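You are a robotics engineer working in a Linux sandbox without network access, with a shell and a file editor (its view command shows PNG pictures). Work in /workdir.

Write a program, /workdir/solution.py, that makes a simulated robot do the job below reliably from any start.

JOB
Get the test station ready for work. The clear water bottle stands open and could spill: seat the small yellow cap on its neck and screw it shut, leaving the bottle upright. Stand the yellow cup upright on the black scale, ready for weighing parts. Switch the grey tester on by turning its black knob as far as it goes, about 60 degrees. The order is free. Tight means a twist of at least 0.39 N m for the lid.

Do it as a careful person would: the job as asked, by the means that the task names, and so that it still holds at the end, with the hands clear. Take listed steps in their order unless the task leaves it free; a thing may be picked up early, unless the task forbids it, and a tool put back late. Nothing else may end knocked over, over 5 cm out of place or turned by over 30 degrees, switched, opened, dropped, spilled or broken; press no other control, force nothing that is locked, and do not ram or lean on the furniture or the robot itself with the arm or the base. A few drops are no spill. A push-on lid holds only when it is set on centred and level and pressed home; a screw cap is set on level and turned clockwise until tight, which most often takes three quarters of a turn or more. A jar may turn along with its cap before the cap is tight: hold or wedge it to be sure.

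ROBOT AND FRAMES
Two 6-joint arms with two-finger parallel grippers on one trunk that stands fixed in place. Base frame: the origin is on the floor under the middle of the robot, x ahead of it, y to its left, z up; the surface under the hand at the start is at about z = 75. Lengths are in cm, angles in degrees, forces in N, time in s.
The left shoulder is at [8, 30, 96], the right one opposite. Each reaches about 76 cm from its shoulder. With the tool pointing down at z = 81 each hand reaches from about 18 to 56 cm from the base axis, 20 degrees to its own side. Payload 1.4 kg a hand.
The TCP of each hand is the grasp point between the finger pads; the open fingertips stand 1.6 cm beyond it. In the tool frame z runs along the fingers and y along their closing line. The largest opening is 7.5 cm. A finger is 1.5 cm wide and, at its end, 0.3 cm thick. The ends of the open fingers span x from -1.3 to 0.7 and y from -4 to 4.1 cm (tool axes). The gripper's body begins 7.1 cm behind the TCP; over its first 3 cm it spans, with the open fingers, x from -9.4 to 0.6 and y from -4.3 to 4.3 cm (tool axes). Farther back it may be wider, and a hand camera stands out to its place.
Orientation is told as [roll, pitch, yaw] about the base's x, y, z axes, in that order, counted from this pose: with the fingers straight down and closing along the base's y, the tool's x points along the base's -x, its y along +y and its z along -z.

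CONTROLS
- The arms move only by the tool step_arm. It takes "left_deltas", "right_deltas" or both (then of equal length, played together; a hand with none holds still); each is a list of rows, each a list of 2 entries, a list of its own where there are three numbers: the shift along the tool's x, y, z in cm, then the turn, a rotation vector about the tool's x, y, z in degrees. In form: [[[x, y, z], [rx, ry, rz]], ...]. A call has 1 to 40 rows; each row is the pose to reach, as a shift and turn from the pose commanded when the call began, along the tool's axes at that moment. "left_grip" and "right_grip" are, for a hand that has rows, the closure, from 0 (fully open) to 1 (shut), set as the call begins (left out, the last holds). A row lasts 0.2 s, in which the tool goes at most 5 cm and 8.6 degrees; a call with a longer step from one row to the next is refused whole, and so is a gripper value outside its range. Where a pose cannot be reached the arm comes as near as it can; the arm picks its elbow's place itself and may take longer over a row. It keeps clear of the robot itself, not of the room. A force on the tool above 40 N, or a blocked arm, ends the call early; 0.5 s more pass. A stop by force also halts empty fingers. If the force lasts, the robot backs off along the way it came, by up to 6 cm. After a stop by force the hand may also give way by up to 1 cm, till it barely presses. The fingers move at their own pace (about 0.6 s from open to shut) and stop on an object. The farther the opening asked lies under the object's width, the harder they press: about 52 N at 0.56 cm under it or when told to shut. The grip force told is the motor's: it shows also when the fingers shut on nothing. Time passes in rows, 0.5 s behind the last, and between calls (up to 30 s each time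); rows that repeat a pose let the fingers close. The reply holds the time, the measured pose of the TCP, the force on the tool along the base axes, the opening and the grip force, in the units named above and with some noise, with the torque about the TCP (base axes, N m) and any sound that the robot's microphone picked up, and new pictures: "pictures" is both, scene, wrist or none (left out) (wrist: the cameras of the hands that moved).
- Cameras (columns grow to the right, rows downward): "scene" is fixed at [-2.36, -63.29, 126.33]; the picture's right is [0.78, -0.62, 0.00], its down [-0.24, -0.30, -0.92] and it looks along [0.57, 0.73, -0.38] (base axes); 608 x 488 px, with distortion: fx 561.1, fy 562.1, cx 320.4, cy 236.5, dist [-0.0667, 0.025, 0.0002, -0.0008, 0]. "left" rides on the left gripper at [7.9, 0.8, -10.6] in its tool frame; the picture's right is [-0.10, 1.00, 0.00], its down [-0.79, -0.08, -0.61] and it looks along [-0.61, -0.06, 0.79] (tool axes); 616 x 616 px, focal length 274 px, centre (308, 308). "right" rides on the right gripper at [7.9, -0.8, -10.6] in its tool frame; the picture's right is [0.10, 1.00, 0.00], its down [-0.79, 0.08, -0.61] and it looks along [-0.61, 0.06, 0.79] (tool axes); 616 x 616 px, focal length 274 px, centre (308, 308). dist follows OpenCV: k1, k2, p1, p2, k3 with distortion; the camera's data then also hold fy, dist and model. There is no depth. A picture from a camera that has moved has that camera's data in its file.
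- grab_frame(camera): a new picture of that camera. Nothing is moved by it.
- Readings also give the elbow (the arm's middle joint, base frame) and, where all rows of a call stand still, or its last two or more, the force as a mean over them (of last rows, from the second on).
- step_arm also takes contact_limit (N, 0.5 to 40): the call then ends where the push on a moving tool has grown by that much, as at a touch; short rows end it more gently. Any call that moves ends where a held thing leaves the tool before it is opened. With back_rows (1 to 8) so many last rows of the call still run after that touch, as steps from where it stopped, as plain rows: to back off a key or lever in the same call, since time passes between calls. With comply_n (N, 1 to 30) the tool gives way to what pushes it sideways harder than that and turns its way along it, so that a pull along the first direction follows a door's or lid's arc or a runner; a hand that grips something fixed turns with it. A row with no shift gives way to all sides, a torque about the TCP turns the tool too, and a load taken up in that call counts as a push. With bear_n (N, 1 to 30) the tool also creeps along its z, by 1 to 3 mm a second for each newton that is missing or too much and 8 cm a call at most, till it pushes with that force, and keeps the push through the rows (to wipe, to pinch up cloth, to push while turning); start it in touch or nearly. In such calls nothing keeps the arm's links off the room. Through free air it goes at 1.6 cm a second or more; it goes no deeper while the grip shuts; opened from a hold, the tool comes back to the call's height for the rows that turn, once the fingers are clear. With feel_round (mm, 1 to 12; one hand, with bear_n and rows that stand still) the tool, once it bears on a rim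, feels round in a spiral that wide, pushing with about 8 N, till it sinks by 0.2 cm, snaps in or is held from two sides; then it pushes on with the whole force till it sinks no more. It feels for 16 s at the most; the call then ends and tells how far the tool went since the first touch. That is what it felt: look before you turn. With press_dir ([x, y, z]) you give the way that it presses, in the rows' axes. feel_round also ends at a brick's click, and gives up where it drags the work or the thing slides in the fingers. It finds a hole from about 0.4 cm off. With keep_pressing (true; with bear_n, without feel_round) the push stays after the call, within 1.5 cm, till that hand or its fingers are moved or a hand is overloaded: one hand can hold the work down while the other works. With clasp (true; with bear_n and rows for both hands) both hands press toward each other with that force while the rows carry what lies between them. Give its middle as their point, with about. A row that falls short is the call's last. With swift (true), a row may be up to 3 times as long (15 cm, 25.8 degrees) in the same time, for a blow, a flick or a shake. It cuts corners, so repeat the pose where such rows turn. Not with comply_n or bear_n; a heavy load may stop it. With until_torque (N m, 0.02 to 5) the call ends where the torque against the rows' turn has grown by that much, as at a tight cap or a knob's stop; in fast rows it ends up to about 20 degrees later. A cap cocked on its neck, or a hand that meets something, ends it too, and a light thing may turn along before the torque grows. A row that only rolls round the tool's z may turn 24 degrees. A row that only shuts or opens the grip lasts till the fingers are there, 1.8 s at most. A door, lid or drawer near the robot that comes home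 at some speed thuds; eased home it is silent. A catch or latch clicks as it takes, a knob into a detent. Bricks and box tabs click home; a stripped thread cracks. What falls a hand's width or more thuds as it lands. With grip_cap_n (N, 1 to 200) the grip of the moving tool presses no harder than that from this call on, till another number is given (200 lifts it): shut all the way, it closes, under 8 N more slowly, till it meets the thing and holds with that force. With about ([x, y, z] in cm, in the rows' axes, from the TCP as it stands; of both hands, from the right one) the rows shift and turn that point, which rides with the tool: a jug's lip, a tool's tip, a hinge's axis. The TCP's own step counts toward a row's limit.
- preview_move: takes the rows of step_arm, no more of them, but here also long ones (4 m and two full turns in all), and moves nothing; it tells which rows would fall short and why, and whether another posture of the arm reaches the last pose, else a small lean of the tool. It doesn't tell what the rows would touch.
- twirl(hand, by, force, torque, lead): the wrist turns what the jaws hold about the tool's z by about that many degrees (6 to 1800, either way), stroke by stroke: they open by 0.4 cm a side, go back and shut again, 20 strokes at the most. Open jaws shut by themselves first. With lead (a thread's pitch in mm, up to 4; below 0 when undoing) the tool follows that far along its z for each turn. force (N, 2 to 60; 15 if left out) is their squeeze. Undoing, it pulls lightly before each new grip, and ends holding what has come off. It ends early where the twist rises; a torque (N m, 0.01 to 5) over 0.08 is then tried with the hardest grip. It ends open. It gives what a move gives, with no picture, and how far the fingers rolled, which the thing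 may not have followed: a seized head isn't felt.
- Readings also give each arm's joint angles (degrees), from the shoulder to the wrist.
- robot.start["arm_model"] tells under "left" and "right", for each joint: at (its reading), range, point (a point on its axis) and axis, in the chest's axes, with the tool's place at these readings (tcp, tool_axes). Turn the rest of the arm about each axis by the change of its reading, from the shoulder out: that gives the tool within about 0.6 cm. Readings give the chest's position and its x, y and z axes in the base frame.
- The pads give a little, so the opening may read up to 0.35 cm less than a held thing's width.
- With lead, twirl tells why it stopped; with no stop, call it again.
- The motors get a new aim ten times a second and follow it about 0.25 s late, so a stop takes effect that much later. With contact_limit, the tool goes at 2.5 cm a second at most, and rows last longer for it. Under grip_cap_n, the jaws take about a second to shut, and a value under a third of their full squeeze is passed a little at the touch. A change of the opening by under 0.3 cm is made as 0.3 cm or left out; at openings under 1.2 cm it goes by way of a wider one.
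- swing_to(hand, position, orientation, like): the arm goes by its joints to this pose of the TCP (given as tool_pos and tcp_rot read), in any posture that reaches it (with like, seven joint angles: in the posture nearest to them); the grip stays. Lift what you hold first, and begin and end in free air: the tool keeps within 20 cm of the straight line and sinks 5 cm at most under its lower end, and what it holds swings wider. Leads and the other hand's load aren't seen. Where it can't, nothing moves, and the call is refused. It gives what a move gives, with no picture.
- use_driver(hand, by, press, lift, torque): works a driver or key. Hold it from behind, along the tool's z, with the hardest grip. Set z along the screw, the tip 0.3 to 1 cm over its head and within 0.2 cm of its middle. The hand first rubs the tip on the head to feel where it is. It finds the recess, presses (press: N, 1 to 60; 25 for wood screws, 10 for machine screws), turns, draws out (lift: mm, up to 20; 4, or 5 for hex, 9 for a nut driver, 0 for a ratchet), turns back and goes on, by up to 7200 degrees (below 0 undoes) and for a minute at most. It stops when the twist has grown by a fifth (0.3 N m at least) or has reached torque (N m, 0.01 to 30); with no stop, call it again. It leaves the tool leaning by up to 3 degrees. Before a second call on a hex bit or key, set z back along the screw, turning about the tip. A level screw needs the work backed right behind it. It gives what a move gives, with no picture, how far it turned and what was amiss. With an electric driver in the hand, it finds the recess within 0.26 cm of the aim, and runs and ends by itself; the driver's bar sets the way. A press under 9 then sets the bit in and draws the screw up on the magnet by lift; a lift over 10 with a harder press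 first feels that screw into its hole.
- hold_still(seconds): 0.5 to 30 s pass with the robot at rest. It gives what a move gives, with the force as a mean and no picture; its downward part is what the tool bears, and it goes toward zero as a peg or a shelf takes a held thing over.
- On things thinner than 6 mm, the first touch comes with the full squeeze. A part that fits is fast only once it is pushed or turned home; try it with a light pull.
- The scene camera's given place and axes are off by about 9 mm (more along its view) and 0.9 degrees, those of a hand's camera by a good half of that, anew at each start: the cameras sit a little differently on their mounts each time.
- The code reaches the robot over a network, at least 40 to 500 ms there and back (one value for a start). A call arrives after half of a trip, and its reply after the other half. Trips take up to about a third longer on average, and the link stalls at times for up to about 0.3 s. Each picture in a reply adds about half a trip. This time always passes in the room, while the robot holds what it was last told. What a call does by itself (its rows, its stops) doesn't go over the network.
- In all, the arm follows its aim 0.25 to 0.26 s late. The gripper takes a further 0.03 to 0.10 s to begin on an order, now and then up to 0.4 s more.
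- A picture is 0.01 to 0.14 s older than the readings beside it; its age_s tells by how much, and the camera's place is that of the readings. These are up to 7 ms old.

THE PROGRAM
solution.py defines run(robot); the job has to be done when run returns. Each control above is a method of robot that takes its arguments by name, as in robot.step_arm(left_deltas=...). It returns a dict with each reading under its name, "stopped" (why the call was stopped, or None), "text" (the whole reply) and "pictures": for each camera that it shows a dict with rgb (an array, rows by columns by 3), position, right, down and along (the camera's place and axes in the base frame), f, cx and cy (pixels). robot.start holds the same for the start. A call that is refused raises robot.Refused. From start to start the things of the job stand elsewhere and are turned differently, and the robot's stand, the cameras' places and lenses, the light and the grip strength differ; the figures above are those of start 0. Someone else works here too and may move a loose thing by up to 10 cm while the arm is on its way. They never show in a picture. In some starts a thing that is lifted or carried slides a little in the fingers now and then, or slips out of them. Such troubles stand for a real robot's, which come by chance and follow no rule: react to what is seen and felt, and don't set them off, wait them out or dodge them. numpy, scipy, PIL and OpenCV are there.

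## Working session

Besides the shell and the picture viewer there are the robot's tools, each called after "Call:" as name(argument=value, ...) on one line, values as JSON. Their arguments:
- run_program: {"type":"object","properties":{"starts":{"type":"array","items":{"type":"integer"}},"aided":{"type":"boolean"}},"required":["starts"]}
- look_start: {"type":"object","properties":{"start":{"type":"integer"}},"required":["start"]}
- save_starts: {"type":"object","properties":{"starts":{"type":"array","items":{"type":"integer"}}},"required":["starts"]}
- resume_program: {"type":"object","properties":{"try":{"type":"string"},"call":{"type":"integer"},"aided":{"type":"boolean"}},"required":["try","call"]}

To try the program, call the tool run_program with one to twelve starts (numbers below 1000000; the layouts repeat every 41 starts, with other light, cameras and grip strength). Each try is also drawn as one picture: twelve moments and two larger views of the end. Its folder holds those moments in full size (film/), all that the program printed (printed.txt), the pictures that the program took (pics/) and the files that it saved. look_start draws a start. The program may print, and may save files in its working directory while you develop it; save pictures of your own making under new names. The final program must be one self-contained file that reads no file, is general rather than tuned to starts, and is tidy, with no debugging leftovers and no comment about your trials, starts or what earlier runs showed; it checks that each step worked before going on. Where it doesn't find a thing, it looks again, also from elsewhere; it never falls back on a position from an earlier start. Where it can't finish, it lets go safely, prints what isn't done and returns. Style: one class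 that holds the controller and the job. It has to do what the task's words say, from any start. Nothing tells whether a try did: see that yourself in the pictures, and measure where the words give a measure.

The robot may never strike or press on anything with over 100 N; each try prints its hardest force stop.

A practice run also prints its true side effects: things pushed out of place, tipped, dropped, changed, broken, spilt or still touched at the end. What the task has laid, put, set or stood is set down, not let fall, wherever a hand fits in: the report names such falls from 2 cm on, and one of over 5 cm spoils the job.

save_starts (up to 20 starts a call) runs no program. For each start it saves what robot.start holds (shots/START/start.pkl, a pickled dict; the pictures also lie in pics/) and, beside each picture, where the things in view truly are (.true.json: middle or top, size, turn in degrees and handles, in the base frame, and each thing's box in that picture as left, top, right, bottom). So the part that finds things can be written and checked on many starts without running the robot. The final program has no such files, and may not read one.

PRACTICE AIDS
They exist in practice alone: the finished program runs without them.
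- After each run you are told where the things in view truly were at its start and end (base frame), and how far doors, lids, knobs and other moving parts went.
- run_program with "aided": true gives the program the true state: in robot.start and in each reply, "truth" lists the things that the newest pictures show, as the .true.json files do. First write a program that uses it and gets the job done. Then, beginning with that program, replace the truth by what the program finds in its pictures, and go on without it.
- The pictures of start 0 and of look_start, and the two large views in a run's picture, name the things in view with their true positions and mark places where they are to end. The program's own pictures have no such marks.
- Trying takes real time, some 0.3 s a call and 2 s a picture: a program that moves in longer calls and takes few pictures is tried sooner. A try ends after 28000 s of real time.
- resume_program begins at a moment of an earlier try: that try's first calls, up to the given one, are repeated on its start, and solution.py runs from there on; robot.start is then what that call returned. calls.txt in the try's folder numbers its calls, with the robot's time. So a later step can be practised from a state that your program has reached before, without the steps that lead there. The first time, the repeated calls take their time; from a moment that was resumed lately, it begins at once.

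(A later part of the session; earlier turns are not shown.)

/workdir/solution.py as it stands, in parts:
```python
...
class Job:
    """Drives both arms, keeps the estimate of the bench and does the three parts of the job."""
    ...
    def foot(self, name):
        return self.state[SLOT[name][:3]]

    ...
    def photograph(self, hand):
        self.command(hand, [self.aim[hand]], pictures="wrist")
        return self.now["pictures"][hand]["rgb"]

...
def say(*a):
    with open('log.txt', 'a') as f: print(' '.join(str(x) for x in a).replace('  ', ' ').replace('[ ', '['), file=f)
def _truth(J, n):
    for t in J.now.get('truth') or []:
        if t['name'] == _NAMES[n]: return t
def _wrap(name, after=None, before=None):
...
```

```bash
cd /workdir; cat src/d_move.py
```

```text
    # What the arms must keep clear of

    def body(self, hand, q, gap):
        """Centres and radii of spheres that fill the arm, the hand and a cup in it."""
        tcp, axes, (shoulder, elbow, knuckle, wrist, motor) = self.tool(hand, q)
        spheres = [(FINGER + [0, gap / 2, 0, 0]) * [1, side, 1, 1] for side in (-1, 1)]
        spheres.append(HAND_BODY * [1, SIDE[hand], 1, 1])
        if self.held[hand] == "cup":
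            grasp, (heights, radii) = self.grasp[hand], CUP_FILL.T
            spheres.append(np.c_[(np.outer(heights, UP) - grasp[:3]) @ axes_of(grasp), radii])
        spheres = np.vstack(spheres)
        links = [shoulder + t * (elbow - shoulder) for t in (0.35, 0.7, 1.0)]
        links += [elbow + t * (knuckle - elbow) for t in (0.2, 0.4, 0.6, 0.8, 1.0)] + [wrist, motor]
        centres = np.concatenate([tcp[..., None, :] + spheres[:, :3] @ flip(axes), np.stack(links, -2)], -2)
        return centres, np.r_[spheres[:, 3], 4.0, 4.0, 5.0, 5.0, 4.5, 4.0, 3.8, 4.0, 3.3, 3.3]

    def distances(self, hand, points, other):
        """How far these points are from each obstacle; other is the other arm's joints and opening, if it counts."""
        found = {"table": points[..., 2] - TABLE, "stand": box_distance(points, 0.0, 0.0, (-12, -43, 0), (17.5, 43, 86.5))}
        if other:
            centres, radii = self.body(OTHER[hand], *other)
            squares = (points ** 2).sum(-1)[..., None] - 2 * points @ centres.T + (centres ** 2).sum(1)
            found["arm"] = (np.sqrt(abs(squares)) - radii).min(-1)
        for name, posts in POSTS.items():
            if name in self.known and self.held[hand] != name:
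                found[name] = np.min([post_distance(points, self.foot(name), *post) for post in posts], 0)
                if name != "cap" and name not in self.held.values():
                    found["moved " + name] = np.maximum(post_distance(points, self.foot(name), 13.0, posts[-1][1]), 0)
        for name, boxes in BOXES.items():
            if name in self.known:
                found[name] = np.min([box_distance(points, self.foot(name), self.heading(name), *b) for b in boxes], 0)
        if "bottle" not in self.known:
            found["unseen bottle"] = np.where(points[..., 0] > 20, points[..., 2] - TABLE - BOTTLE_HEIGHT, 50.0)
        return found

    def clearances(self, hand, q, gap=None, other=None):
        """The room left to each obstacle for any array of joint readings, and how low the arm then is."""
        centres, radii = self.body(hand, q, self.gap(hand) if gap is None else gap)
        other = (self.joints(OTHER[hand]), self.gap(OTHER[hand])) if other is None else other
        found = {name: far - radii for name, far in self.distances(hand, centres, other).items()}
        room = {name: far.min(-1) for name, far in found.items()}
        room["joints"], room["stretch"] = joint_slack(q), q[..., 2] - JOINT_LOW[2]
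        room["mount"] = (norm(centres - arm_base(hand) + 6.0 * UP) - radii)[..., :-10].min(-1) - 10.5
        return room, (np.clip(1 - found["table"] / CLUTTER_HEIGHT, 0, 1) ** 2).mean(-1)

    def risk(self, hand, poses, least=None, **options):
        """A cost for each pose, infinite where it can't be taken; least sets some margins anew or lifts them."""
        least, q = least or {}, self.solve(hand, poses)
        able = joint_slack(q) >= least.get("joints", 0.0)
        room, lowness = self.clearances(hand, q[able], **options)
        cost = np.full(able.shape, np.inf)
        cost[able] = lowness * 4.0 * (self.held[hand] != "cup")
        for name, far in room.items():
            needed, wished, weight = MARGINS[name]
            needed = least.get(name, needed)
            if needed is not None:
                cost[able] += np.where(far < needed, np.inf, weight * np.maximum(1 - far / wished, 0) ** 2)
        return cost

    def route(self, hand, goal):
        """The stops of a cheap clear way to a pose; a cup in the hand is kept upright."""
        start = self.pose(hand)
        ends = self.clearances(hand, self.solve(hand, np.array([start, goal])))[0]
        least = {name: min(MARGINS[name][0] - 3 * (name == "joints"), far.min() - 0.3) for name, far in ends.items()}
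        for count in (25, 50, 100):
            stops = start + self.random.choice([0, 0, 0.3, 0.5, 0.7, 1, 1], (20 * count, 1)) * change(start, goal)
            offsets = self.random.normal(size=stops.shape) * [4, 4, 12, 20, 15, 15]
            offsets[:, 2] = abs(offsets[:, 2])
            offsets[:, :2] += unit((arm_base(hand) - stops[:, :3])[:, :2]) * self.random.uniform(0, 14, (len(stops), 1))
            if self.held[hand] == "cup":
                offsets *= [2, 2, 0.4, 1, 0, 0]
            stops = stops + offsets * self.random.uniform(0.1, 1.6, (len(stops), 1))
            lifts = [shifted(end, np.outer([4, 9, 15, 22], UP)) for end in (start, goal)]
            stops = np.vstack(lifts + [stops[stops[:, 4] > 8]])
            risk = self.risk(hand, stops, least)
            usable = np.flatnonzero(np.isfinite(risk))
            usable = np.union1d(usable[:2 * count], usable[np.argsort(risk[usable])[:count]])
            way = self.link(hand, np.vstack([start, stops[usable], goal]), np.r_[0.0, risk[usable], 0.0], least)
            if way is not None:
                return way
        raise RuntimeError(f"the {hand} arm finds no clear way")

    def link(self, hand, stops, risk, least):
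        """The cheapest chain of straight legs from the first stop to the last; legs are checked only as needed."""
        length = span(change(stops[:, None], stops))
        cost, checked = 8 + length * (1 + (risk[:, None] + risk) / 3), np.zeros(length.shape, bool)
        for _ in range(300):
            total, before = dijkstra(cost, indices=0, return_predecessors=True)
            if np.isinf(total[-1]):
                break
            way = [len(stops) - 1]
            while way[0]:
                way.insert(0, before[way[0]])
            legs = [(i, j) for i, j in zip(way, way[1:]) if not checked[i, j]]
            if not legs:
                return stops[way[1:]]
            for i, j in legs:
                poses = stops[i] + np.linspace(0, 1, int(length[i, j] / 1.5) + 3)[:, None] * change(stops[i], stops[j])
                cost[i, j] = cost[j, i] = 8 + length[i, j] * (1 + self.risk(hand, poses, least).mean())
                checked[i, j] = checked[j, i] = True
        return None

    # Moving

    def rows(self, hand, aims):
        """The shifts and turns that take the tool from its commanded pose to each of these joint aims."""
        tcp, axes, _ = forward(hand, np.vstack([self.aim[hand], aims]))
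        return {hand + "_deltas": np.stack([(tcp[1:] - tcp[0]) @ axes[0], rotvec(axes[0].T @ axes[1:])], 1).tolist()}

    def allowed(self, hand, poses):
        """Whether the robot's own guard against hitting itself lets the hand go through these poses."""
        return "fall short" not in self.robot.preview_move(**self.rows(hand, self.solve(hand, poses)))["text"]

    def command(self, hand, aims, **options):
        """Sends joint aims as rows, split where a row would be too long, and tells why they were stopped, if so."""
        aims = np.vstack([self.aim[hand], aims])
        tcp, axes, _ = forward(hand, aims)
        size = np.maximum(norm(np.diff(tcp, axis=0)) / 4.5, norm(rotvec(flip(axes[:-1]) @ axes[1:])) / 7.8)
        aims = np.vstack([np.linspace(a, b, int(n) + 2)[1:] for a, b, n in zip(aims, aims[1:], size)])
        for batch in np.split(aims, range(40, len(aims), 40)):
            self.now = self.robot.step_arm(**self.rows(hand, batch), **options)
            self.clicks += "click" in self.now["text"]
            self.aim[hand], stopped = batch[-1], self.now["stopped"]
            if stopped or "out of reach" in self.now["text"]:
                for moved in SIDE if stopped else (hand,):
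                    self.aim[moved], self.adrift[moved] = self.joints(moved), True
                if "torque grew" not in (stopped or ""):
                    self.regain(hand)
                short = norm(forward(hand, batch[-1])[0] - self.now[hand + "_tool_pos"])
                return stopped or ("a pose is out of reach" if short > 2.5 else None)

    def regain(self, hand):
        """After a stop or a row that fell short the commanded pose is unknown; this sets it to the measured one."""
        with contextlib.suppress(self.robot.Refused):
            self.robot.swing_to(hand=hand, position=self.now[hand + "_tool_pos"],
                                orientation=self.now[hand + "_tcp_rot"], like=self.now[hand + "_joint angles"])
            self.aim[hand], self.adrift[hand] = self.joints(hand), False

    def drive(self, hand, track, free=True, **options):
        """Goes through joint readings, leading each joint by its friction.

        A free move teaches the friction anew and must not be stopped; one in touch tells why it was, if so.
        """
        if free and self.adrift[hand]:
            self.regain(hand)
        q, track = self.joints(hand), np.clip(track, JOINT_LOW - JOINT_SPARE, JOINT_HIGH + JOINT_SPARE)
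        self.trim[hand] *= np.exp(-norm(track[-1] - q) / 80)
        lead, way, aims = self.aim[hand] - q, np.zeros(6), []
        for target, step in zip(track, np.diff(np.vstack([q, track]), axis=0)):
            low, high = np.outer([-1, 1], dead_band(target)) + self.trim[hand]
            way = np.clip(way + 12 * step, -1, 1)
            lead = np.clip(lead + 6 * step * (high - low), low, high)
            aims.append(target + lead)
        stopped = self.command(hand, aims, **options)
        if stopped and free:
            raise RuntimeError(f"the {hand} arm was stopped: {stopped}")
        if free:
            miss = np.clip(self.joints(hand) - track[-1], -0.8, 0.8) * (abs(way) > 0.99)
            self.trim[hand] -= miss * (0.4 + np.outer([-0.2, 0.2], way))
        return stopped

    def track(self, hand, poses):
        """The joint readings that come nearest to these poses, which must be all but within reach."""
        track = np.clip(self.solve(hand, poses), JOINT_LOW - JOINT_SPARE, JOINT_HIGH + JOINT_SPARE)
        if norm(self.tool(hand, track)[0] - poses[:, :3]).max() > 2.0:
            raise RuntimeError(f"a pose lies beyond the {hand} arm's reach")
        return track

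    def follow(self, hand, poses, **options):
        return self.drive(hand, self.track(hand, poses), **options)

    def press(self, hand, poses, force, rise=6, **options):
        """Goes through poses in touch with something, the push of the fingertips rising to this force over some rows."""
        track = self.track(hand, poses)
        tcp, axes, _ = self.tool(hand, track[:, None] + np.vstack([np.zeros(6), np.eye(6)]))
        tips = tcp + FINGERTIP[2] * axes[..., 2]
        give = np.degrees((tips[:, 1:] - tips[:, :1]) @ force / 100) / STIFFNESS
        share = np.minimum(np.arange(1, len(track) + 1) / rise, 1)[:, None]
        return self.drive(hand, track + share * give, free=False, **options)

    def move(self, hand, goal, pace=1.0, **options):
        """Goes straight to a pose, easing in and out, by about pace centimetres a row."""
        start = self.pose(hand)
        step = change(start, goal)
        t = np.linspace(0, 1, int(span(step * [1, 1, 1, 2, 2, 2]) / pace) + 4)[1:, None]
        self.follow(hand, start + step * (t * t * (3 - 2 * t) + np.sin(t * np.pi / 2)) / 2, **options)

    def reach(self, hand, goal, pace=0.6, within=0.15):
        """Goes straight to a pose and makes up for what is missed, chiefly with the joints that stick least."""
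        self.move(hand, goal, pace)
        for _ in range(3):
            q = self.joints(hand)
            tcp, axes, _ = self.tool(hand, np.vstack([q, q + np.eye(6)]))
            misses = np.c_[tcp - goal[:3], 0.07 * rotvec(axes @ axes_of(goal).T)]
            if norm(misses[0]) < within:
                return
            slope, damping = misses[1:] - misses[0], np.diag([0.05, 0.45, 0.3, 0.05, 0.05, 0.05]) ** 2
            step = -np.linalg.solve(slope @ slope.T + damping, slope @ misses[0])
            self.drive(hand, q + np.outer([0.5, 1, 1], step * (abs(step) > 0.07)))

    def travel(self, hand, goal, pace=2.4, within=0.5):
        if span(change(self.pose(hand), goal)) > within:
            for stop in self.route(hand, goal):
                self.move(hand, stop, pace)

    def withdraw(self, hand):
        """Takes the hand back out of a tight place by the way that it came in."""
        if self.way_out[hand]:
            self.loosen(hand)
        while self.way_out[hand]:
            self.move(hand, self.way_out[hand].pop(), 0.8, free=False)

    def park(self, hand):
        self.withdraw(hand)
        self.travel(hand, PARKED * MIRROR[hand], within=3.0)

    def grip(self, hand, gap, force=30.0):
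        self.command(hand, [self.aim[hand]], **{hand + "_grip": 1 - gap / MAX_GAP, "grip_cap_n": force})

    # Looking

    def photograph(self, hand):
        self.command(hand, [self.aim[hand]], pictures="wrist")
        return self.now["pictures"][hand]["rgb"]

    def loose_names(self):
        return [name for name in THINGS if not (self.hand_with(name) or name == "cap" and self.cap_seated)]

    def look(self, hand):
        return self.study(hand, self.photograph(hand), self.loose_names())

    def survey(self):
        """Lifts both hands above the bottle's height, sweeps the bench and learns how the cameras sit."""
        for hand in SIDE:
            pose = self.pose(hand)
            start = np.r_[pose[:3], 0.0, 0.0, 0.0]
            goal = np.r_[pose[:2], max(pose[2], 102.5), 0.0, 28.0 if pose[0] < 45 else 36.0, 0.0]
            self.follow(hand, np.linspace(start, goal, 9)[1:])
        for hand in SIDE:
            replies = [self.robot.start]
            for pose in SURVEY * MIRROR[hand]:
                self.move(hand, pose, 2.8)
                self.photograph(hand)
                replies.append(self.now)
            images = [reply["pictures"][hand]["rgb"] for reply in replies]
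            self.mount[hand] = fit_mount(hand, images)
            for self.now, image in zip(replies, images):
                self.study(hand, image, self.loose_names(), wary=True)
            self.move(hand, PARKED * MIRROR[hand], 2.8)

    def find(self, *names):
        for name in names:
            if name not in self.known:
                self.search(name)

    def search(self, name):
        """Looks for a thing from ever new places, first about where it last was, till it is seen."""
        spots = block(np.arange(15, 91, 3.0), np.arange(-78, 79, 3.0), (TABLE,))
        hope = 0.02 + np.exp(-norm(spots - self.foot(name)) ** 2 / 300)
        heights = np.vstack([piece["points"] for piece in SHAPES[name]])[:, 2]
        poses, worth = {}, {}
        for hand in (hand for hand in SIDE if not self.held[hand]):
            grid = np.array(list(itertools.product(
                (22, 32, 42, 52), range(-10, 66, 15), (104,), range(-70, 71, 28), (15, 30, 45), (0,))), float)
            poses[hand] = (grid * MIRROR[hand])[np.isfinite(self.risk(hand, grid * MIRROR[hand], other=()))]
            hidden, rows = gripper_mask(self.mount[hand], self.gap(hand)), []
            for q in self.solve(hand, poses[hand]):
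                view = dict(self.camera(hand, q), hidden=hidden)
                shown = [in_sight(view, project(view, spots + z * UP)) for z in (heights.min(), heights.max())]
                rows.append(shown[0] * shown[1] * np.clip((55 - norm(spots - view["place"])) / 25, 0, 1))
            worth[hand] = np.array(rows)
        for _ in range(12 if worth else 0):
            hand = max(worth, key=lambda h: (worth[h] @ hope).max())
            best = (worth[hand] @ hope).argmax()
            if not self.held[OTHER[hand]]:
                self.park(OTHER[hand])
            hope = hope * (1 - 0.7 * worth[hand][best])
            worth[hand][best] = 0
            if np.isfinite(self.risk(hand, poses[hand][best])):
                self.travel(hand, poses[hand][best])
                if name in self.look(hand):
                    return
        raise RuntimeError(f"the {name} is nowhere to be seen")

    def sight(self, hand, name):
        """Looks at a thing that is about to be worked on, twice if need be, and gives up the plan if it is elsewhere."""
        was = self.foot(name)
        for _ in range(2):
            if name in self.study(hand, self.photograph(hand), [name] if name == "neck" else self.loose_names()):
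                if norm(self.foot(name) - was) > 2.0:
                    raise RuntimeError(f"the {name} has been moved")
                return
            self.loosen(hand)
            self.unsettle(name, 0.4)
        self.forget(name, was)
        raise RuntimeError(f"the {name} is not where it was")

    def check_grasp(self, hand, anew=True):
        """Makes sure that the held thing is still there, and measures how it now sits in the fingers."""
        name, grasp = self.held[hand], self.grasp[hand]
        if anew:
            self.look(hand)
        view = dict(self.view[hand], place=self.mount[hand][0], axes=self.mount[hand][1])
        foot = -grasp[:3] @ axes_of(grasp)
        for spread in (0.6, 1.5):
            # The fingers hide the cap's sides, so the picture tells only how high it sits.
            fit = fit_shape(view, SHAPES[name], foot, axes_of(grasp).T, spread, (6.0, 6.0, 6.0), name == "cap")
            if trust(name, fit):
                lean = np.cross(axes_of(grasp)[2], fit["axes"][:, 2])
                noise = 0.08 if name == "cap" else 0.04
                axes = rotation(np.degrees(lean) * np.clip(norm(lean) / noise - 1, 0, 1)) @ axes_of(grasp).T
                foot = fit["foot"] + (fit["axes"] - axes) @ fit["points"].mean(0)
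                self.grasp[hand] = grasp_of(pose_of(-foot @ axes, axes.T), np.zeros(3))
                return
        if self.gap(hand) < GRIPS[name][1]:
            self.forget(name, self.pose(hand))
            self.held[hand], self.lifted[hand] = None, False
            raise RuntimeError(f"the {name} has slipped out of the fingers")
```

```bash
cd /workdir; cat src/e_steps.py
```

```text
    # Taking and putting down

    def hand_with(self, name):
        return next((hand for hand in SIDE if self.held[hand] == name), None)

    def best_heading(self, hand, name, grasp, feet, first=0, **options):
        """For each foot, the cost and the heading of the best way in to a thing there, from its first stop on."""
        feet = np.reshape(feet, (-1, 1, 3))
        radial = bearing(feet - arm_base(hand))
        headings = radial + np.arange(-90, 91, 3.0 if name == "cap" else 6.0)
        least = {name: None, "moved " + name: None, "scale": 0.3, "bottle": 0.4}
        if self.held[hand]:
            least.update(scale=-1.0, table=-0.6)
        stops = way_in(name, placed(grasp, feet, headings))[..., first:, :]
        cost = self.risk(hand, stops, least, gap=GRIPS[name][0], **options).mean(-1) + ((headings - radial) / 60) ** 2
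        return cost.min(1), headings[np.arange(len(feet)), cost.argmin(1)]

    def come_in(self, hand, name, grasp, heading):
        """Brings the open fingers round a thing, looking at it from each stop of the way."""
        self.grip(hand, GRIPS[name][0])
        for k, go in enumerate((self.travel, self.reach)):
            go(hand, way_in(name, placed(grasp, self.foot(name), heading))[k])
            if name == "bottle":
                # From so low only the label shows, so the hand above keeps an eye on the neck.
                self.look(hand)
                self.sight(OTHER[hand], "neck")
            else:
                self.sight(hand, name)
            if name == "cap" and k == 0:
                self.cap_open = bool(cap_shade(self.view[hand], self.foot(name)) > 0.13)
        self.way_out[hand] = [self.pose(hand)]
        self.reach(hand, placed(grasp, self.foot(name), heading))

    def take(self, hand, name, grasp, heading):
        self.come_in(hand, name, grasp, heading)
        self.grasp[hand], self.held[hand] = grasp_of(self.pose(hand), self.foot(name)), name
        self.squeeze(hand)

    def squeeze(self, hand):
        """Shuts the fingers on the thing to hold; on the neck only once the cap is felt there."""
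        name = self.held[hand]
        _, thinnest, widest, force = GRIPS[name]
        for gap in (2.6, 0.0) if name == "neck" else (0.0,):
            self.grip(hand, gap, force)
            if not thinnest < self.gap(hand) < widest:
                raise RuntimeError(f"the fingers have missed the {name}")

    def lift(self, hand):
        self.way_out[hand], self.lifted[hand] = [], True
        self.move(hand, shifted(self.pose(hand), 4.2 * UP), 0.5)
        self.check_grasp(hand)

    def let_go(self, hand):
        name, self.held[hand], self.lifted[hand] = self.held[hand], None, False
        self.grip(hand, GRIPS[name][0])
        self.way_out[hand] = [way_in(name, self.pose(hand))[1]]
        self.withdraw(hand)

    def low_grasp(self, hand):
        """The grasp to set a thing down with: the cap leans a little rather than the camera meeting the bench."""
        grasp = self.grasp[hand]
        return leaned(grasp, [0, max(grasp[4] - 46, 0), 0]) if self.held[hand] == "cap" else grasp

    def put_down(self, hand, spots, extra=0.0):
        """Sets the held thing on the best of these spots, each with its extra cost."""
        name = self.held[hand]
        for _ in range(2):
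            cost, headings = self.best_heading(hand, name, self.low_grasp(hand), spots, first=1)
            spot, heading = chosen(zip(cost + extra, spots, headings), f"the {name} can't be set down as it is held")
            self.travel(hand, placed(self.low_grasp(hand), spot + 2.4 * UP, heading), 1.2)
            self.check_grasp(hand)
        down = placed(self.low_grasp(hand), spot, heading)
        self.reach(hand, shifted(down, 0.8 * UP), within=0.25)
        self.move(hand, shifted(down, -0.8 * UP), 0.2, free=False)
        self.state, self.doubt = self.afresh(name, spot, 0.0, spot[2] - TABLE)
        self.let_go(hand)
        self.sight(hand, name)

    # The tester

    def push_poses(self, end, angles, farther=0.0, higher=0.2):
        """Poses by which the shut fingertips push the knob's upper (1) or lower (-1) end clockwise."""
        corner = 0.7 * abs(facing(angles[..., 0], angles[..., 1], angles[..., 2])[..., None, :, 0])
        points = (PUSH_WAY[:, :3] + corner * [-1, 1, 0]) * [1, end, 1] + [-farther, 0, KNOB_HEIGHT + end * 0.95 + higher]
        tips = np.outer(PUSH_WAY[:, 3] + FINGERTIP[2], UP)
        return posed(self.point("tester", points), (angles + [self.heading("tester"), 0, 0])[..., None, :], tips)

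    def push_plans(self):
        """The fingers push with their edge, coming from the front, or with their end, coming from the side."""
        around = block(np.arange(-20, 21, 5.0), np.arange(-15, 21, 5.0), np.arange(-20, 21, 10.0))
        for hand, end, (usual, extra) in itertools.product(SIDE, (-1, 1), (((22, 65, 85), 0.0), ((68, 62, -85), 3.0))):
            angles = (around + usual) * [-end, 1, -end]
            cost = self.risk(hand, self.push_poses(end, angles), {"tester": 0.1}, gap=0.0, other=()).mean(-1)
            cost += extra + (norm(around) / 20) ** 2
            yield cost.min(), hand, end, angles[cost.argmin()]

    def knob_view(self, hand, near):
        """A pose at or close to the given one from which the camera has the knob's face before it."""
        knob = self.point("tester", KNOB_HEIGHT * UP)
        angles = block(np.arange(-50, 51, 10.0) + self.heading("tester"), (45, 55, 65), np.arange(-90, 91, 30.0))
        poses = np.vstack([near] + [posed(knob, angles, (2.0, 0.0, far)) for far in (7.0, 11.0)])
        sight = unit(knob - self.camera(hand, self.solve(hand, poses))["place"]) @ about(2, self.heading("tester"))
        cost = self.risk(hand, poses) + np.sqrt(span(change(near, poses))) + 100 * np.maximum(0.75 - sight[:, 0], 0)
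        return poses[cost.argmin()]

    def knob_angle(self, hand):
        """How far the knob's white pointer stands from OFF in the last picture."""
        angles = np.arange(-20.0, 81.0)
        stripe = block((-1.72,), (-0.18, 0.0, 0.18), np.linspace(0.4, 1.05, 6))
        tail = block((-1.72,), (-0.12, 0.0, 0.12), np.linspace(-1.1, 0.1, 6))
        middles = block((0.0,), *[np.linspace(-0.24, 0.24, 9)] * 2) + KNOB_HEIGHT * UP
        points = np.vstack([stripe, tail]) @ flip(about(0, angles - 30)) + middles[:, None, None]
        pixels = project(self.view[hand], self.point("tester", points))
        level = sample(self.view[hand]["grey"], pixels).reshape(len(middles), len(angles), 6, 6).mean(-1)
        score = level[..., 1] - level[..., [0, 2]].min(-1) / 2 - level[..., 3:].mean(-1) / 2
        score = (score * in_sight(self.view[hand], pixels).all(-1)).max(0)
        return angles[score.argmax()] if score.max() > 15 else np.nan

    def knob_is_on(self, hand, near):
        """The knob is seen at its stop, or nearly there after its detent has clicked."""
        self.travel(hand, self.knob_view(hand, near))
        self.sight(hand, "tester")
        return self.knob_angle(hand) > (48 if self.clicks else 56)

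    def push_knob(self, hand, end, angles, farther, higher, force):
        for k, go in enumerate((self.travel, self.reach)):
            go(hand, self.push_poses(end, angles, farther, higher)[k])
            self.look(hand)
        clear, _, start, touch, done, back = self.push_poses(end, angles, farther, higher)
        self.way_out[hand] = [clear, back]
        self.reach(hand, start)
        self.move(hand, touch, 0.3, free=False)
        self.press(hand, np.linspace(touch, done, 12), force * unit((done - touch)[:3]), rise=12)
        self.withdraw(hand)

    def switch_on(self):
        self.find("bottle", "tester")
        hand, end, angles = chosen(self.push_plans(), "no arm reaches the knob")
        self.park(OTHER[hand])
        self.grip(hand, 0.0, 20.0)
        pushes = list(PUSHES)
        while not self.knob_is_on(hand, self.push_poses(end, angles)[0]):
            if not pushes:
                raise RuntimeError("the knob does not go to its stop")
            self.push_knob(hand, end, angles, *pushes.pop(0))

    # The cup

    def cup_on_pan(self):
        return norm(self.foot("cup") - self.point("scale", PAN_MIDDLE)) < 4.8 and self.foot("cup")[2] > TABLE + 1

    def pan_spots(self, hand):
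        """Places on the pan from its middle toward the arm, with what each costs."""
        middle, short = self.point("scale", PAN_MIDDLE), np.arange(0, 4.6, 0.5)
        return middle + np.outer(short, unit((arm_base(hand) - middle) * [1, 1, 0])), 2.0 * short + 6.0 * np.maximum(short - 3, 0) ** 2

    def cup_plans(self):
        for hand, side, pitch in itertools.product(SIDE, (-1, 1), (25, 35, 45, 55, 62, 68, 74, 78)):
            grasp, (spots, extra) = rim_grasp(side, pitch), self.pan_spots(hand)
            cost, heading = self.best_heading(hand, "cup", grasp, self.foot("cup"), other=())
            extra += self.best_heading(hand, "cup", grasp, spots, first=1, other=())[0]
            yield cost[0] + extra.min() + ((pitch - 35) / 25) ** 2, hand, grasp, heading[0]

    def weigh_cup(self):
        self.find("bottle", "scale", "cup")
        hand = self.hand_with("cup")
        if not hand:
            if self.cup_on_pan():
                return
            hand, grasp, heading = chosen(self.cup_plans(), "no arm can take the cup to the scale")
            self.park(OTHER[hand])
            self.take(hand, "cup", grasp, heading)
            self.lift(hand)
        self.put_down(hand, *self.pan_spots(hand))
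        if not self.cup_on_pan():
            raise RuntimeError("the cup does not stand on the pan")

    def confirm_cup(self):
        if not self.hand_with("cup"):
            self.search("cup")
        self.weigh_cup()

    # The bottle

    def holds(self, hand):
        """Costs and headings, the best first, at which a hand can hold the bottle."""
        turns = np.arange(-72, 73, 6.0)
        headings = bearing(self.foot("bottle") - arm_base(hand)) + turns
        poses = way_in("bottle", placed(BOTTLE_GRASP, self.foot("bottle"), headings))
        least = {"bottle": None, "moved bottle": None, "cap": None}
        cost = self.risk(hand, poses, least, gap=MAX_GAP, other=()).mean(-1) + (turns / 40) ** 2
        return [(cost[k], headings[k]) for k in np.argsort(cost) if np.isfinite(cost[k])]

    def twist_plans(self, hand, pitch):
        """Headings for the hand that holds the bottle, and the first and last one of this hand's strokes."""
        headings = bearing(self.foot("bottle") - arm_base(hand)) + np.arange(100, -101, -5.0)
        poses = way_in("neck", placed(neck_grasp(pitch), self.foot("bottle"), headings))
        for extra, hold in self.holds(OTHER[hand])[:7:2]:
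            other = self.solve(OTHER[hand], placed(BOTTLE_GRASP, self.foot("bottle"), hold)), MAX_GAP
            least = {"bottle": None, "moved bottle": None, "cap": None}
            cost = self.risk(hand, poses, least, gap=GRIPS["neck"][0], other=other).mean(-1)
            cost += extra + ((pitch - 42) / 8) ** 2
            yield min((cost[i:i + n].mean() + (15 - n) ** 2 / 8, hand, pitch, hold, headings[i], headings[i + n - 1])
                      for n in range(7, 15) for i in range(len(headings) - n))

    def cap_plans(self):
        """Where the bottle stands close to the cap, the hand may lean away from it."""
        for hand, pitch in itertools.product(SIDE, CAP_PITCHES):
            twist = min(self.twist_plans(hand, pitch), default=[np.inf])[0]
            for lean in (0, -5, 5, -10, 10):
                grasp = leaned(shifted(cap_grasp(pitch), 0.035 * abs(lean) * UP), [lean, 0, 0])
                cost, heading = self.best_heading(hand, "cap", grasp, self.foot("cap"), other=())
                yield cost[0] + twist + (lean / 3) ** 2, hand, grasp, heading[0]

    def tipping_plans(self, carrier):
        """For each hand, the best bare place and heading at which it can tip the cap from side to side."""
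        spots = self.bare_spots()
        carrying = self.best_heading(carrier, "cap", self.low_grasp(carrier), spots, first=1, other=())[0]
        for hand, turn in itertools.product(SIDE, (-100, -80, -60, 60, 80, 100)):
            headings = bearing(spots - arm_base(hand)) + turn
            poses = np.stack([tipping(spots, headings, *stop) for stop in ((0, 7), (0, 0), (45, 2.5), (90, 1))], 1)
            cost = carrying + self.risk(hand, poses, {"cap": None}, gap=6.0, other=()).mean(1)
            yield cost.min(), hand, spots[cost.argmin()], headings[cost.argmin()]

    def tip_cap(self, hand, heading, turn, rest):
        """Lifts the cap a little, tips it, lets it go at the height where it rests, and swings the open hand back."""
        foot = self.foot("cap")
        self.move(hand, tipping(foot, heading, 0, 2.5), 0.5)
        self.move(hand, tipping(foot, heading, turn, 2.5), 2.0)
        self.reach(hand, tipping(foot, heading, turn, rest + 0.3))
        self.move(hand, tipping(foot, heading, turn, rest - 0.3), 0.15, free=False)
        self.grip(hand, 6.0)
        self.move(hand, tipping(foot, heading, 45, 1.6), 1.5)
        self.move(hand, tipping(foot, heading, 0, 1.6), 1.5)

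    def turn_cap_over(self, carrier):
        """Takes the cap to a bare place, stands it on its edge, takes it anew and tips it on to its open side."""
        hand, spot, heading = chosen(self.tipping_plans(carrier), "there is no room to turn the cap over")
        self.put_down(carrier, spot[None])
        self.park(OTHER[hand])
        self.take(hand, "cap", cap_grasp(CAP_PITCHES[-1]), heading)
        if self.cap_open:
            self.tip_cap(hand, heading, 90, CAP_RADIUS - CAP_HEIGHT / 2)
            self.reach(hand, tipping(self.foot("cap"), heading, 0, 0.45))
            self.squeeze(hand)
            self.tip_cap(hand, heading, 70, 0.4)
            self.unsettle("cap", 1.0)
        self.let_go(hand)

    def fetch_cap(self):
        """Ends with the cap in a hand, its open side down."""
        for _ in range(3):
            if not self.hand_with("cap"):
                self.find("cap")
                hand, grasp, heading = chosen(self.cap_plans(), "no arm can take the cap to the bottle")
                self.park(OTHER[hand])
                self.take(hand, "cap", grasp, heading)
                self.grasp[hand] = squared(self.grasp[hand])
                self.lift(hand)
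            if not self.cap_open:
                return
            self.turn_cap_over(self.hand_with("cap"))
        raise RuntimeError("the cap stays open side up")

    def on_neck(self, hand, heading, lift=0.0):
        """The poses with these headings in which the hand holds the cap that far above its seat."""
        height = CAP_SEATED * (self.held[hand] == "cap") + lift
        return placed(self.grasp[hand], self.foot("neck") + height * UP, heading)

    def neck_gap(self, hand):
        return cap_gap(self.frame(hand, self.photograph(hand)), self.foot("neck"))

    def check_seat(self, hand):
        self.cap_seated = bool(self.neck_gap(hand) < SEATED_GAP)
        self.lifted[hand] = not self.cap_seated
        return self.cap_seated

    def seat_way(self, hand, heading, more):
        """The poses by which the held cap goes on to the neck, its edge dipped by this share more than usual."""
        return np.array([placed(leaned(self.grasp[hand], [0, -dip * (1 + more), 0]),
                                self.foot("neck") + about(2, heading) @ [ahead, 0, CAP_SEATED + lift], heading)
                         for ahead, lift, dip in SEAT_WAY])

    def seat_cap(self, hand, first, last):
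        """Hooks the cap's dipped edge behind the neck, levels it so that it sinks on, and starts the thread."""
        headings = np.arange(first, last + 10, -10.0)
        first = next((h for h in headings if self.allowed(hand, shifted(self.seat_way(hand, h, 0.3), -0.5 * UP))), first)
        self.way_out[hand] = [self.on_neck(hand, first, 4.0)]
        for more in (0.0, 0.3, -0.2, 0.3):
            for lift in (4.0, 1.8):
                self.reach(hand, self.on_neck(hand, first, lift))
                self.sight(hand, "neck")
                self.check_grasp(hand, anew=False)
            over, *way = self.seat_way(hand, first, more)
            self.reach(hand, over, 0.3)
            self.move(hand, way[0], 0.25, free=False)
            self.press(hand, np.vstack([np.linspace(a, b, 10)[1:] for a, b in zip(way, way[1:])]), -1.0 * UP, rise=4)
            if self.check_seat(hand):
                self.stroke(hand, first, last, until_torque=0.45)
                if self.check_seat(hand):
                    return
                self.stroke(hand, self.pose(hand)[3], first)
        raise RuntimeError("the cap does not sink on the neck")

    def stroke(self, hand, first, last, **options):
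        """Turns the cap between two headings, bearing down on it lightly."""
        headings = np.linspace(first, last, int(abs(last - first) / 3) + 2)
        return self.press(hand, self.on_neck(hand, headings), -2.0 * UP, rise=1, **options)

    def twist(self, hand):
        """The twist between cap and bottle, as both arms feel it."""
        return (self.now[hand + "_torque"][2] - self.now[OTHER[hand] + "_torque"][2]) / 2

    def turn_cap(self, hand, first, last):
        """Makes one stroke, step by step, and tells whether the twist got well over what is asked."""
        headings, twists = np.linspace(first, last, int((first - last) / 8) + 2), [0.0]
        for before, after in zip(headings, headings[1:]):
            self.stroke(hand, before, after)
            twists.append(self.twist(hand))
            # A twist that is high but rises no more means that the fingers slip.
            if twists[-1] > TIGHT or min(twists[-3:]) > TIGHT - 0.14:
                self.move(hand, self.on_neck(hand, self.pose(hand)[3] + 1, -0.2), free=False)
                return True
        return False

    def tighten(self, hand, pitch, first, last):
        """Takes a deep hold of the cap and turns it, again and again, till it is both felt and seen to be home."""
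        self.held[hand], self.grasp[hand] = "neck", neck_grasp(pitch)
        for _ in range(12):
            self.grip(hand, GRIPS["neck"][0])
            self.unsettle("neck", 0.3)
            self.study(hand, self.photograph(hand), ["neck"])
            self.follow(hand, self.on_neck(hand, np.linspace(self.pose(hand)[3], first, 11)))
            self.study(hand, self.photograph(hand), ["neck"])
            self.reach(hand, self.on_neck(hand, first), within=0.3)
            self.squeeze(hand)
            if self.turn_cap(hand, first, last) and self.neck_gap(hand) < HOME_GAP:
                return
        raise RuntimeError("the cap does not get tight")

    def come_to_neck(self):
        """Plans the work on the bottle and brings the hand that is to turn the cap above the neck."""
        hand = self.hand_with("cap")
        choices = [(hand, self.grasp[hand][4])] if hand else itertools.product(SIDE, CAP_PITCHES)
        plans = (plan for choice in choices for plan in self.twist_plans(*choice))
        hand, pitch, hold, first, last = chosen(plans, "the bottle is not within reach of both arms")
        self.park(OTHER[hand])
        self.travel(hand, way_in("neck", placed(neck_grasp(pitch), self.foot("bottle"), first))[0])
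        self.known["neck"] = self.known["bottle"]
        self.sight(hand, "neck")
        return hand, pitch, hold, first, last

    def close_bottle(self):
        self.find("bottle")
        if not self.hand_with("cap") and (self.cap_seated or not self.attempt(self.find, "cap")):
            self.cap_seated = bool(self.neck_gap(self.come_to_neck()[0]) < RIM_GAP)
            self.forget("cap", self.foot("bottle"))
        if not self.cap_seated:
            self.fetch_cap()
        hand, pitch, hold, first, last = self.come_to_neck()
        self.take(OTHER[hand], "bottle", BOTTLE_GRASP, hold)
        self.unsettle("neck", 1.0)
        if self.cap_seated:
            self.come_in(hand, "neck", neck_grasp(pitch), first)
        else:
            self.seat_cap(hand, first, last)
        self.tighten(hand, pitch, first, last)
        self.let_go(hand)
        self.let_go(OTHER[hand])
        self.sight(hand, "neck")

    # The whole job

    def free_hands(self, keep=None):
        """Takes the hands out of tight places and sets down or lets go of all but the thing to keep."""
        for hand in sorted(SIDE, key=lambda h: self.held[h] == "bottle"):
            if self.held[hand] and not self.lifted[hand]:
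                self.let_go(hand)
            self.withdraw(hand)
        for hand, name in self.held.items():
            if name:
                self.check_grasp(hand)
                if name != keep:
                    spots = np.vstack([self.foot(name), self.bare_spots()])
                    self.put_down(hand, spots, norm(spots - self.foot(name)) / 2)

    def attempt(self, step, *arguments):
        try:
            step(*arguments)
        except (RuntimeError, ValueError, self.robot.Refused) as trouble:
            print(f"Trouble: {trouble}.")
            return False
        return True

    def achieve(self, name, step):
        """Tries a step a few times; its own thing stays in the hand, but is taken anew for the third try."""
        return any(self.attempt(self.free_hands, keep) and self.attempt(step) for keep in (name, name, None, name))

    def work(self):
        """Does the three parts, gives those that failed a second round, and looks at the light cup once more."""
        self.attempt(self.survey)
        for name in THINGS:
            self.attempt(self.find, name)
        self.first_places = {name: self.foot(name) for name in POSTS if name in self.known}
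        steps = (("tester", self.switch_on), ("cup", self.weigh_cup), ("cap", self.close_bottle))
        done = {name: self.achieve(name, step) for name, step in steps}
        done.update((name, self.achieve(name, step)) for name, step in steps[::2] if not done[name])
        done["cup"] = self.achieve("cup", self.confirm_cup)
        self.attempt(self.free_hands)
        for hand in SIDE:
            self.attempt(self.park, hand)
        lacks = {"tester": "the tester is not on", "cup": "the cup is not on the scale", "cap": "the bottle is not shut"}
        lacks = [lack for name, lack in lacks.items() if not done[name]]
        print("Not done: " + "; ".join(lacks) + "." if lacks else "The test station is ready.")


def run(robot):
    Job(robot).work()
```

```bash
cd /workdir; cat dev/hooks.py; cat build.sh; cat dev/sum.sh; cat dev/brief.sh
```

```text
# ---- development hooks ----
import pickle as _pk, time as _tm, traceback as _tb
np.set_printoptions(precision=2, suppress=True, linewidth=250)
_LOG = []
_NAMES = {'cap': 'lid', 'cup': 'plastic cup', 'bottle': 'water bottle', 'neck': 'water bottle', 'tester': 'tester power knob', 'scale': 'bench scale'}
_N = [0]
def say(*a):
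    with open('log.txt', 'a') as f: print(' '.join(str(x) for x in a).replace('  ', ' ').replace('[ ', '['), file=f)
def _truth(J, n):
    for t in J.now.get('truth') or []:
        if t['name'] == _NAMES[n]: return t
def _wrap(name, after=None, before=None):
    f = getattr(Job, name)
    def g(self, *a, **k):
        if before: before(self, a, k)
        t = _tm.process_time()
        try: r = f(self, *a, **k)
        except RuntimeError as e:
            if not getattr(e, 'told', 0): say('!!', name, e); e.told = 1
            raise
        if after: after(self, a, k, r, _tm.process_time() - t)
        return r
    g.__name__ = name; setattr(Job, name, g)
def _cmd(J, a, k, r, t):
    h = a[0]; n = J.now
    if 'pictures' in k: _events(J)
    _LOG.append(dict(n=_N[0], hand=h, now={x: v for x, v in n.items() if x != 'pictures'}, pics={c: p['rgb'] for c, p in (n.get('pictures') or {}).items()}, aim=dict(J.aim), state=J.state.copy(), doubt=J.doubt.copy(), held=dict(J.held), grasp=dict(J.grasp), mount=dict(J.mount), known=dict(J.known)))
    extra = [l for l in n["text"].split("\n") if l and not l.startswith(("head pan", "stops so far", 'left_', 'right_', 'chest', 'time_s', 'left joints', 'right joints', 'pict', 'truth'))]
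    if extra: say('   TEXT', _N[0], extra)
    if h + '_grip' in k: say(_N[0], f"{n['time_s']:.0f}s grip", h[0], round((1 - k[h + '_grip']) * 7.5, 1), '->', n[h + '_finger_gap'], n[h + '_gripper_force'])
def _fol(J, a, k, r, t):
    h = a[0]; n = J.now; p = J.pose(h); a = (h, [pose_of(*J.tool(h, a[1][-1])[:2])], len(a[1]))
    say(_N[0], f"{n['time_s']:.0f}s go", h[0], p.round(1), 'miss', change(a[1][-1], p)[:3], change(a[1][-1], p)[3:].round(1), 'F', np.round(n[h + '_ft_force']).astype(int), 'Tz', n[h + '_torque'][2], n[OTHER[h] + '_torque'][2], 'gap', n[h + '_finger_gap'], r or '', *[l for l in n['text'].split('\n') if l.startswith('heard')])
_FUSE = []
def _fuse(J, a, k, r, t): _FUSE.append(f"{a[1]}:{a[2]['support'].min():.1f}:{r[0]:.0f}")
def _study(J, a, k, r, t):
    out = []
    for n in r:
        tr = _truth(J, n)
        out.append(n + (str((J.foot(n) - tr.get('pivot', tr['centre']))[:2]) if tr else str(J.foot(n)[:2].round(1))))
    say(_N[0], '  look', a[0][0], *out, '|', *_FUSE); _FUSE.clear()
    for n in ('cap', 'cup', 'bottle', 'tester'):
        tr = _truth(J, n)
        if tr and (n in J.held.values() or n == 'cap' and J.cap_seated or n == 'tester' and tr['now']) and n in _WATCH: say('      true', n, tr.get('centre'), tr.get('yaw'), tr.get('tilt'), tr.get('now', ''))
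_WATCH = ('cap', 'cup', 'bottle')
_wrap('command', _cmd); _wrap('drive', _fol); _wrap('fuse', _fuse); _wrap('study', _study)
for _n in dir(Job):
    if _n in ('neck_gap', 'knob_angle', 'route', 'turn_cap', 'allowed', 'regain') or _n.startswith(('judge', 'measure')):
        _wrap(_n, lambda J, a, k, r, t, _n=_n: say(_N[0], '  ' + _n, f'{t:.1f}s', len(r) if _n == 'route' else r, (_truth(J, 'tester') or {}).get('now', '') if _n == 'knob_angle' else ''))
    if _n in ('switch_on', 'weigh_cup', 'close_bottle', 'search', 'take', 'put_down', 'let_go', 'push_knob', 'fetch_cap', 'tighten', 'seat_cap', 'right_cup', 'turn_cap_over'):
        _wrap(_n, None, lambda J, a, k, _n=_n: say('==', _n, *[x for x in a[:4] if np.ndim(x) < 2]))
def _chk(J, a, k, r, t):
    h = a[0]; g = J.grasp[h]; n = J.held[h]; c = np.array([0, 0, {'cap': .65, 'cup': 5, 'bottle': 10.6}[n]]); tr = _truth(J, n); tcp, ax, _ = J.tool(h)
    say(_N[0], '  grasp', n, 'est', (c - g[:3]) @ axes_of(g), 'true', (np.array(tr['centre']) - tcp) @ ax if tr else '', g[4:].round(1))
_wrap('check_grasp', _chk)
_chosen = chosen
def chosen(plans, c):
    plans = list(plans); say('  plan', c[:30], round(min([p[0] for p in plans] + [np.inf]), 1), end := ''); r = _chosen(plans, c); say('      ', *[np.round(x, 1) if not isinstance(x, str) else x for x in r]); return r
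_LAST = {}
def _events(J):
    for t in J.now.get('truth') or []:
        n = {'lid': 'cap', 'plastic cup': 'cup', 'water bottle': 'bottle'}.get(t['name'])
        if n:
            c = np.array(t['centre'])
            if n in _LAST and n not in J.held.values() and not _LAST[n][2] and norm(c - _LAST[n][0]) > 0.8: say('EVENT', n, 'moved', _LAST[n][0], '->', c, 'tilt', t.get('tilt'), 'calls', _LAST[n][1], _N[0])
            _LAST[n] = c, _N[0], n in J.held.values()
    for n in J.held.values():
        if n in _LAST: _LAST[n] = _LAST[n][:2] + (True,)
class _Robot:
    def __init__(s, r): s.r = r; s.start = r.start; s.Refused = r.Refused
    def __getattr__(s, n):
        def f(**k):
            _N[0] += 1
            return getattr(s.r, n)(**k)
        return f
_run = run
def run(robot):
    _LOG.append(dict(n=0, now={x: v for x, v in robot.start.items() if x != 'pictures'}, pics={c: p['rgb'] for c, p in robot.start['pictures'].items()}))
    try: _run(_Robot(robot))
    except Exception: say(_tb.format_exc()); print(_tb.format_exc()[-600:])
    finally:
        say('cpu', round(_tm.process_time()), 'calls', _N[0])
        for l in _LOG: l['pics'] = {c: cv2.imencode('.png', p)[1] for c, p in l['pics'].items()} if False else {c: None for c in l['pics']}
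        _pk.dump(_LOG, open('log.pkl', 'wb'))
#!/bin/sh
cd /workdir
cat src/[a-z]_*.py > dev/prog.py
if [ "$1" = final ]; then cp dev/prog.py solution.py; else cat dev/prog.py dev/hooks.py > solution.py; fi
python3 -m pyflakes dev/prog.py 2>/dev/null; python3 -c "import ast;ast.parse(open('solution.py').read())"; wc -l dev/prog.py
#!/bin/sh
# sum.sh RUNPREFIX : one line per try
for d in runs/$1_start*; do echo "$(basename $d) $(grep -c '== push_knob' $d/log.txt)push gaps $(grep neck_gap $d/log.txt | awk '{printf "%.2f ",$4}') turns $(grep -c turn_cap $d/log.txt) nograsp $(grep -c 'grasp None' $d/log.txt) reach $(grep -c 'TEXT.*reach' $d/log.txt) veto $(grep -c 'allowed.*False' $d/log.txt) $(grep '!!\|EVENT' $d/log.txt | cut -c1-110 | head -6 | tr '\n' ';') $(tail -1 $d/log.txt)"; done
#!/bin/sh
# brief.sh run from to : compact log
awk -v a=$2 -v b=$3 '{if ($1+0>0) n=$1+0} n>=a && n<=b' runs/$1/log.txt | grep -v "head pan\|  route\| look .* |$" | sed 's/ |.*//; s/miss \(\[[^]]*\]\) \[[^]]*\]/\1/; s/  */ /g' | cut -c1-${4:-170}
```

```bash
cd /workdir; cat > dev/flip.py <<'EOF'

_shade0 = cap_shade
_SH = [0]
def cap_shade(view, foot):
    v = _shade0(view, foot); _SH[0] += 1
    say('SHADE', round(float(v), 2))
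    return 1.0 if _SH[0] <= 2 else v
def _tip(J, a, k, r, t):
    J.photograph(a[0]); tr = _truth(J, 'cap'); say('TIPPED', tr and (tr['centre'], tr.get('tilt')), 'est', J.foot('cap'))
_wrap('tip_cap', _tip)
Job.switch_on = lambda J: None
Job.weigh_cup = lambda J: None
Job.confirm_cup = lambda J: None
EOF
./build.sh; cat dev/flip.py >> solution.py
```

```text
1567 dev/prog.py
```

Call:
run_program(starts=[52002,52050], aided=true)

```text
start 52002: the program ran to its end; ended at 419 s after 183 calls; force stops 0; side effects: none; picture: runs/045_start52002/film.png
truly, at the start (base frame, cm): plastic cup middle [42.4, 0.1, 80.0], turned -147.0 degrees; bench scale pan top [62.8, -23.2, 76.8], turned -135.0 degrees; tester power knob middle [74.2, -6.6, 79.0], turned to 0.0 degrees (shut 0.0, open 60.0); water bottle middle [52.0, 12.0, 85.6], turned 142.0 degrees; batch card middle [33.9, -32.5, 75.1], turned -131.0 degrees; rubber stamp middle [43.8, -39.6, 78.9], turned -125.0 degrees; test switch lever middle [42.5, -21.2, 75.3], turned to -0.0 degrees (shut 0.0, open 16.0); marker pen middle [49.5, -32.5, 75.9], turned -50.0 degrees; test switch middle [43.5, -20.2, 75.3], turned -135.0 degrees; bench scale tare button middle [51.5, -19.7, 76.9], slid to -0.0 (shut 0.0, open 0.2); sponge middle [38.2, -49.5, 76.6]; ink pad middle [25.3, -42.6, 75.8], turned -135.0 degrees; bench scale middle [61.5, -21.9, 75.9], turned -135.0 degrees; switch wire middle [54.2, -10.7, 75.1]; switch wire middle [52.9, -9.4, 75.1]; lid middle [62.9, 20.5, 75.6], turned -135.0 degrees
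truly, at the end (base frame, cm): plastic cup middle [42.4, 0.1, 80.0], turned -147.0 degrees; bench scale pan top [62.8, -23.2, 76.8], turned -135.0 degrees; tester power knob middle [74.2, -6.6, 79.0], turned to 0.0 degrees (shut 0.0, open 60.0); water bottle middle [52.0, 11.8, 85.6], turned 140.0 degrees; ink pad middle [25.3, -42.6, 75.8], turned -135.0 degrees; batch card middle [33.9, -32.5, 75.1], turned -131.0 degrees; rubber stamp middle [43.8, -39.6, 78.9], turned -125.0 degrees; sponge middle [38.2, -49.5, 76.6]; pliers middle [24.0, -54.0, 75.8], turned -40.0 degrees; marker pen middle [49.5, -32.5, 75.9], turned -50.0 degrees; test switch lever middle [42.5, -21.2, 75.3], turned to -0.0 degrees (shut 0.0, open 16.0); lid middle [52.0, 11.8, 96.0], turned -18.0 degrees; test switch middle [43.5, -20.2, 75.3], turned -135.0 degrees; bench scale tare button middle [51.5, -19.7, 76.9], slid to -0.0 (shut 0.0, open 0.2); parts bin middle [49.1, -66.1, 81.2], turned -135.0 degrees; parts bin middle [61.9, -53.4, 81.2], turned -135.0 degrees
truly, parts that move: tester power knob turns from 0 (shut) to 60 (open) degrees: 0 at the start, 0 to 0 on the way, 0 at the end; test switch lever turns from 0 (shut) to 16 (open) degrees: -0 at the start, -0 to -0 on the way, -0 at the end; bench scale tare button slides from 0 (shut) to 2 (open) mm: -0 at the start, -0 to -0 on the way, -0 at the end
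Trouble: there is no room to turn the cap over.
Trouble: there is no room to turn the cap over.
Trouble: there is no room to turn the cap over.
Trouble: there is no room to turn the cap over.
Trouble: there is no room to turn the cap over.
Trouble: there is no room to turn the cap over.
The test station is ready.

start 52050: the program ran to its end; ended at 702 s after 319 calls; force stops 0; side effects: none; picture: runs/045_start52050/film.png
truly, at the start (base frame, cm): plastic cup middle [35.0, -14.8, 80.0], turned -62.0 degrees; bench scale pan top [62.8, -23.2, 76.8], turned -135.0 degrees; tester power knob middle [74.2, -6.6, 79.0], turned to 0.0 degrees (shut 0.0, open 60.0); water bottle middle [52.6, 18.4, 85.6], turned 88.0 degrees; batch card middle [33.9, -32.5, 75.1], turned -131.0 degrees; rubber stamp middle [43.8, -39.6, 78.9], turned -125.0 degrees; test switch lever middle [42.5, -21.2, 75.3], turned to -0.0 degrees (shut 0.0, open 16.0); marker pen middle [49.5, -32.5, 75.9], turned -50.0 degrees; test switch middle [43.5, -20.2, 75.3], turned -135.0 degrees; bench scale tare button middle [51.5, -19.7, 76.9], slid to -0.0 (shut 0.0, open 0.2); sponge middle [38.2, -49.5, 76.6]; ink pad middle [25.3, -42.6, 75.8], turned -135.0 degrees; bench scale middle [61.5, -21.9, 75.9], turned -135.0 degrees; switch wire middle [54.2, -10.7, 75.1]; lid middle [62.9, 20.5, 75.6], turned -135.0 degrees; switch wire middle [52.9, -9.4, 75.1]
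truly, at the end (base frame, cm): plastic cup middle [35.0, -14.8, 80.0], turned -62.0 degrees; bench scale pan top [62.8, -23.2, 76.8], turned -135.0 degrees; tester power knob middle [74.2, -6.6, 79.0], turned to 0.0 degrees (shut 0.0, open 60.0); water bottle middle [52.7, 18.4, 85.6], turned 88.0 degrees; ink pad middle [25.3, -42.6, 75.8], turned -135.0 degrees; batch card middle [33.9, -32.5, 75.1], turned -131.0 degrees; rubber stamp middle [43.8, -39.6, 78.9], turned -125.0 degrees; lid middle [52.7, 18.4, 96.0], turned -46.0 degrees; sponge middle [38.2, -49.5, 76.6]; pliers middle [24.0, -54.0, 75.8], turned -40.0 degrees; marker pen middle [49.5, -32.5, 75.9], turned -50.0 degrees; test switch lever middle [42.5, -21.2, 75.3], turned to -0.0 degrees (shut 0.0, open 16.0); test switch middle [43.5, -20.2, 75.3], turned -135.0 degrees; bench scale tare button middle [51.5, -19.7, 76.9], slid to -0.0 (shut 0.0, open 0.2); parts bin middle [49.1, -66.1, 81.2], turned -135.0 degrees; parts bin middle [61.9, -53.4, 81.2], turned -135.0 degrees
truly, parts that move: tester power knob turns from 0 (shut) to 60 (open) degrees: 0 at the start, 0 to 0 on the way, 0 at the end; test switch lever turns from 0 (shut) to 16 (open) degrees: -0 at the start, -0 to -0 on the way, -0 at the end; bench scale tare button slides from 0 (shut) to 2 (open) mm: -0 at the start, -0 to -0 on the way, -0 at the end; first switch lever turns from 0 (shut) to 16 (open) degrees: -0 at the start, -0 to -0 on the way, -0 at the end; tenth switch lever turns from 0 (shut) to 16 (open) degrees: -0 at the start, -0 to -0 on the way, -0 at the end
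Trouble: the cap is not where it was.
Trouble: there is no room to turn the cap over.
The test station is ready.
```

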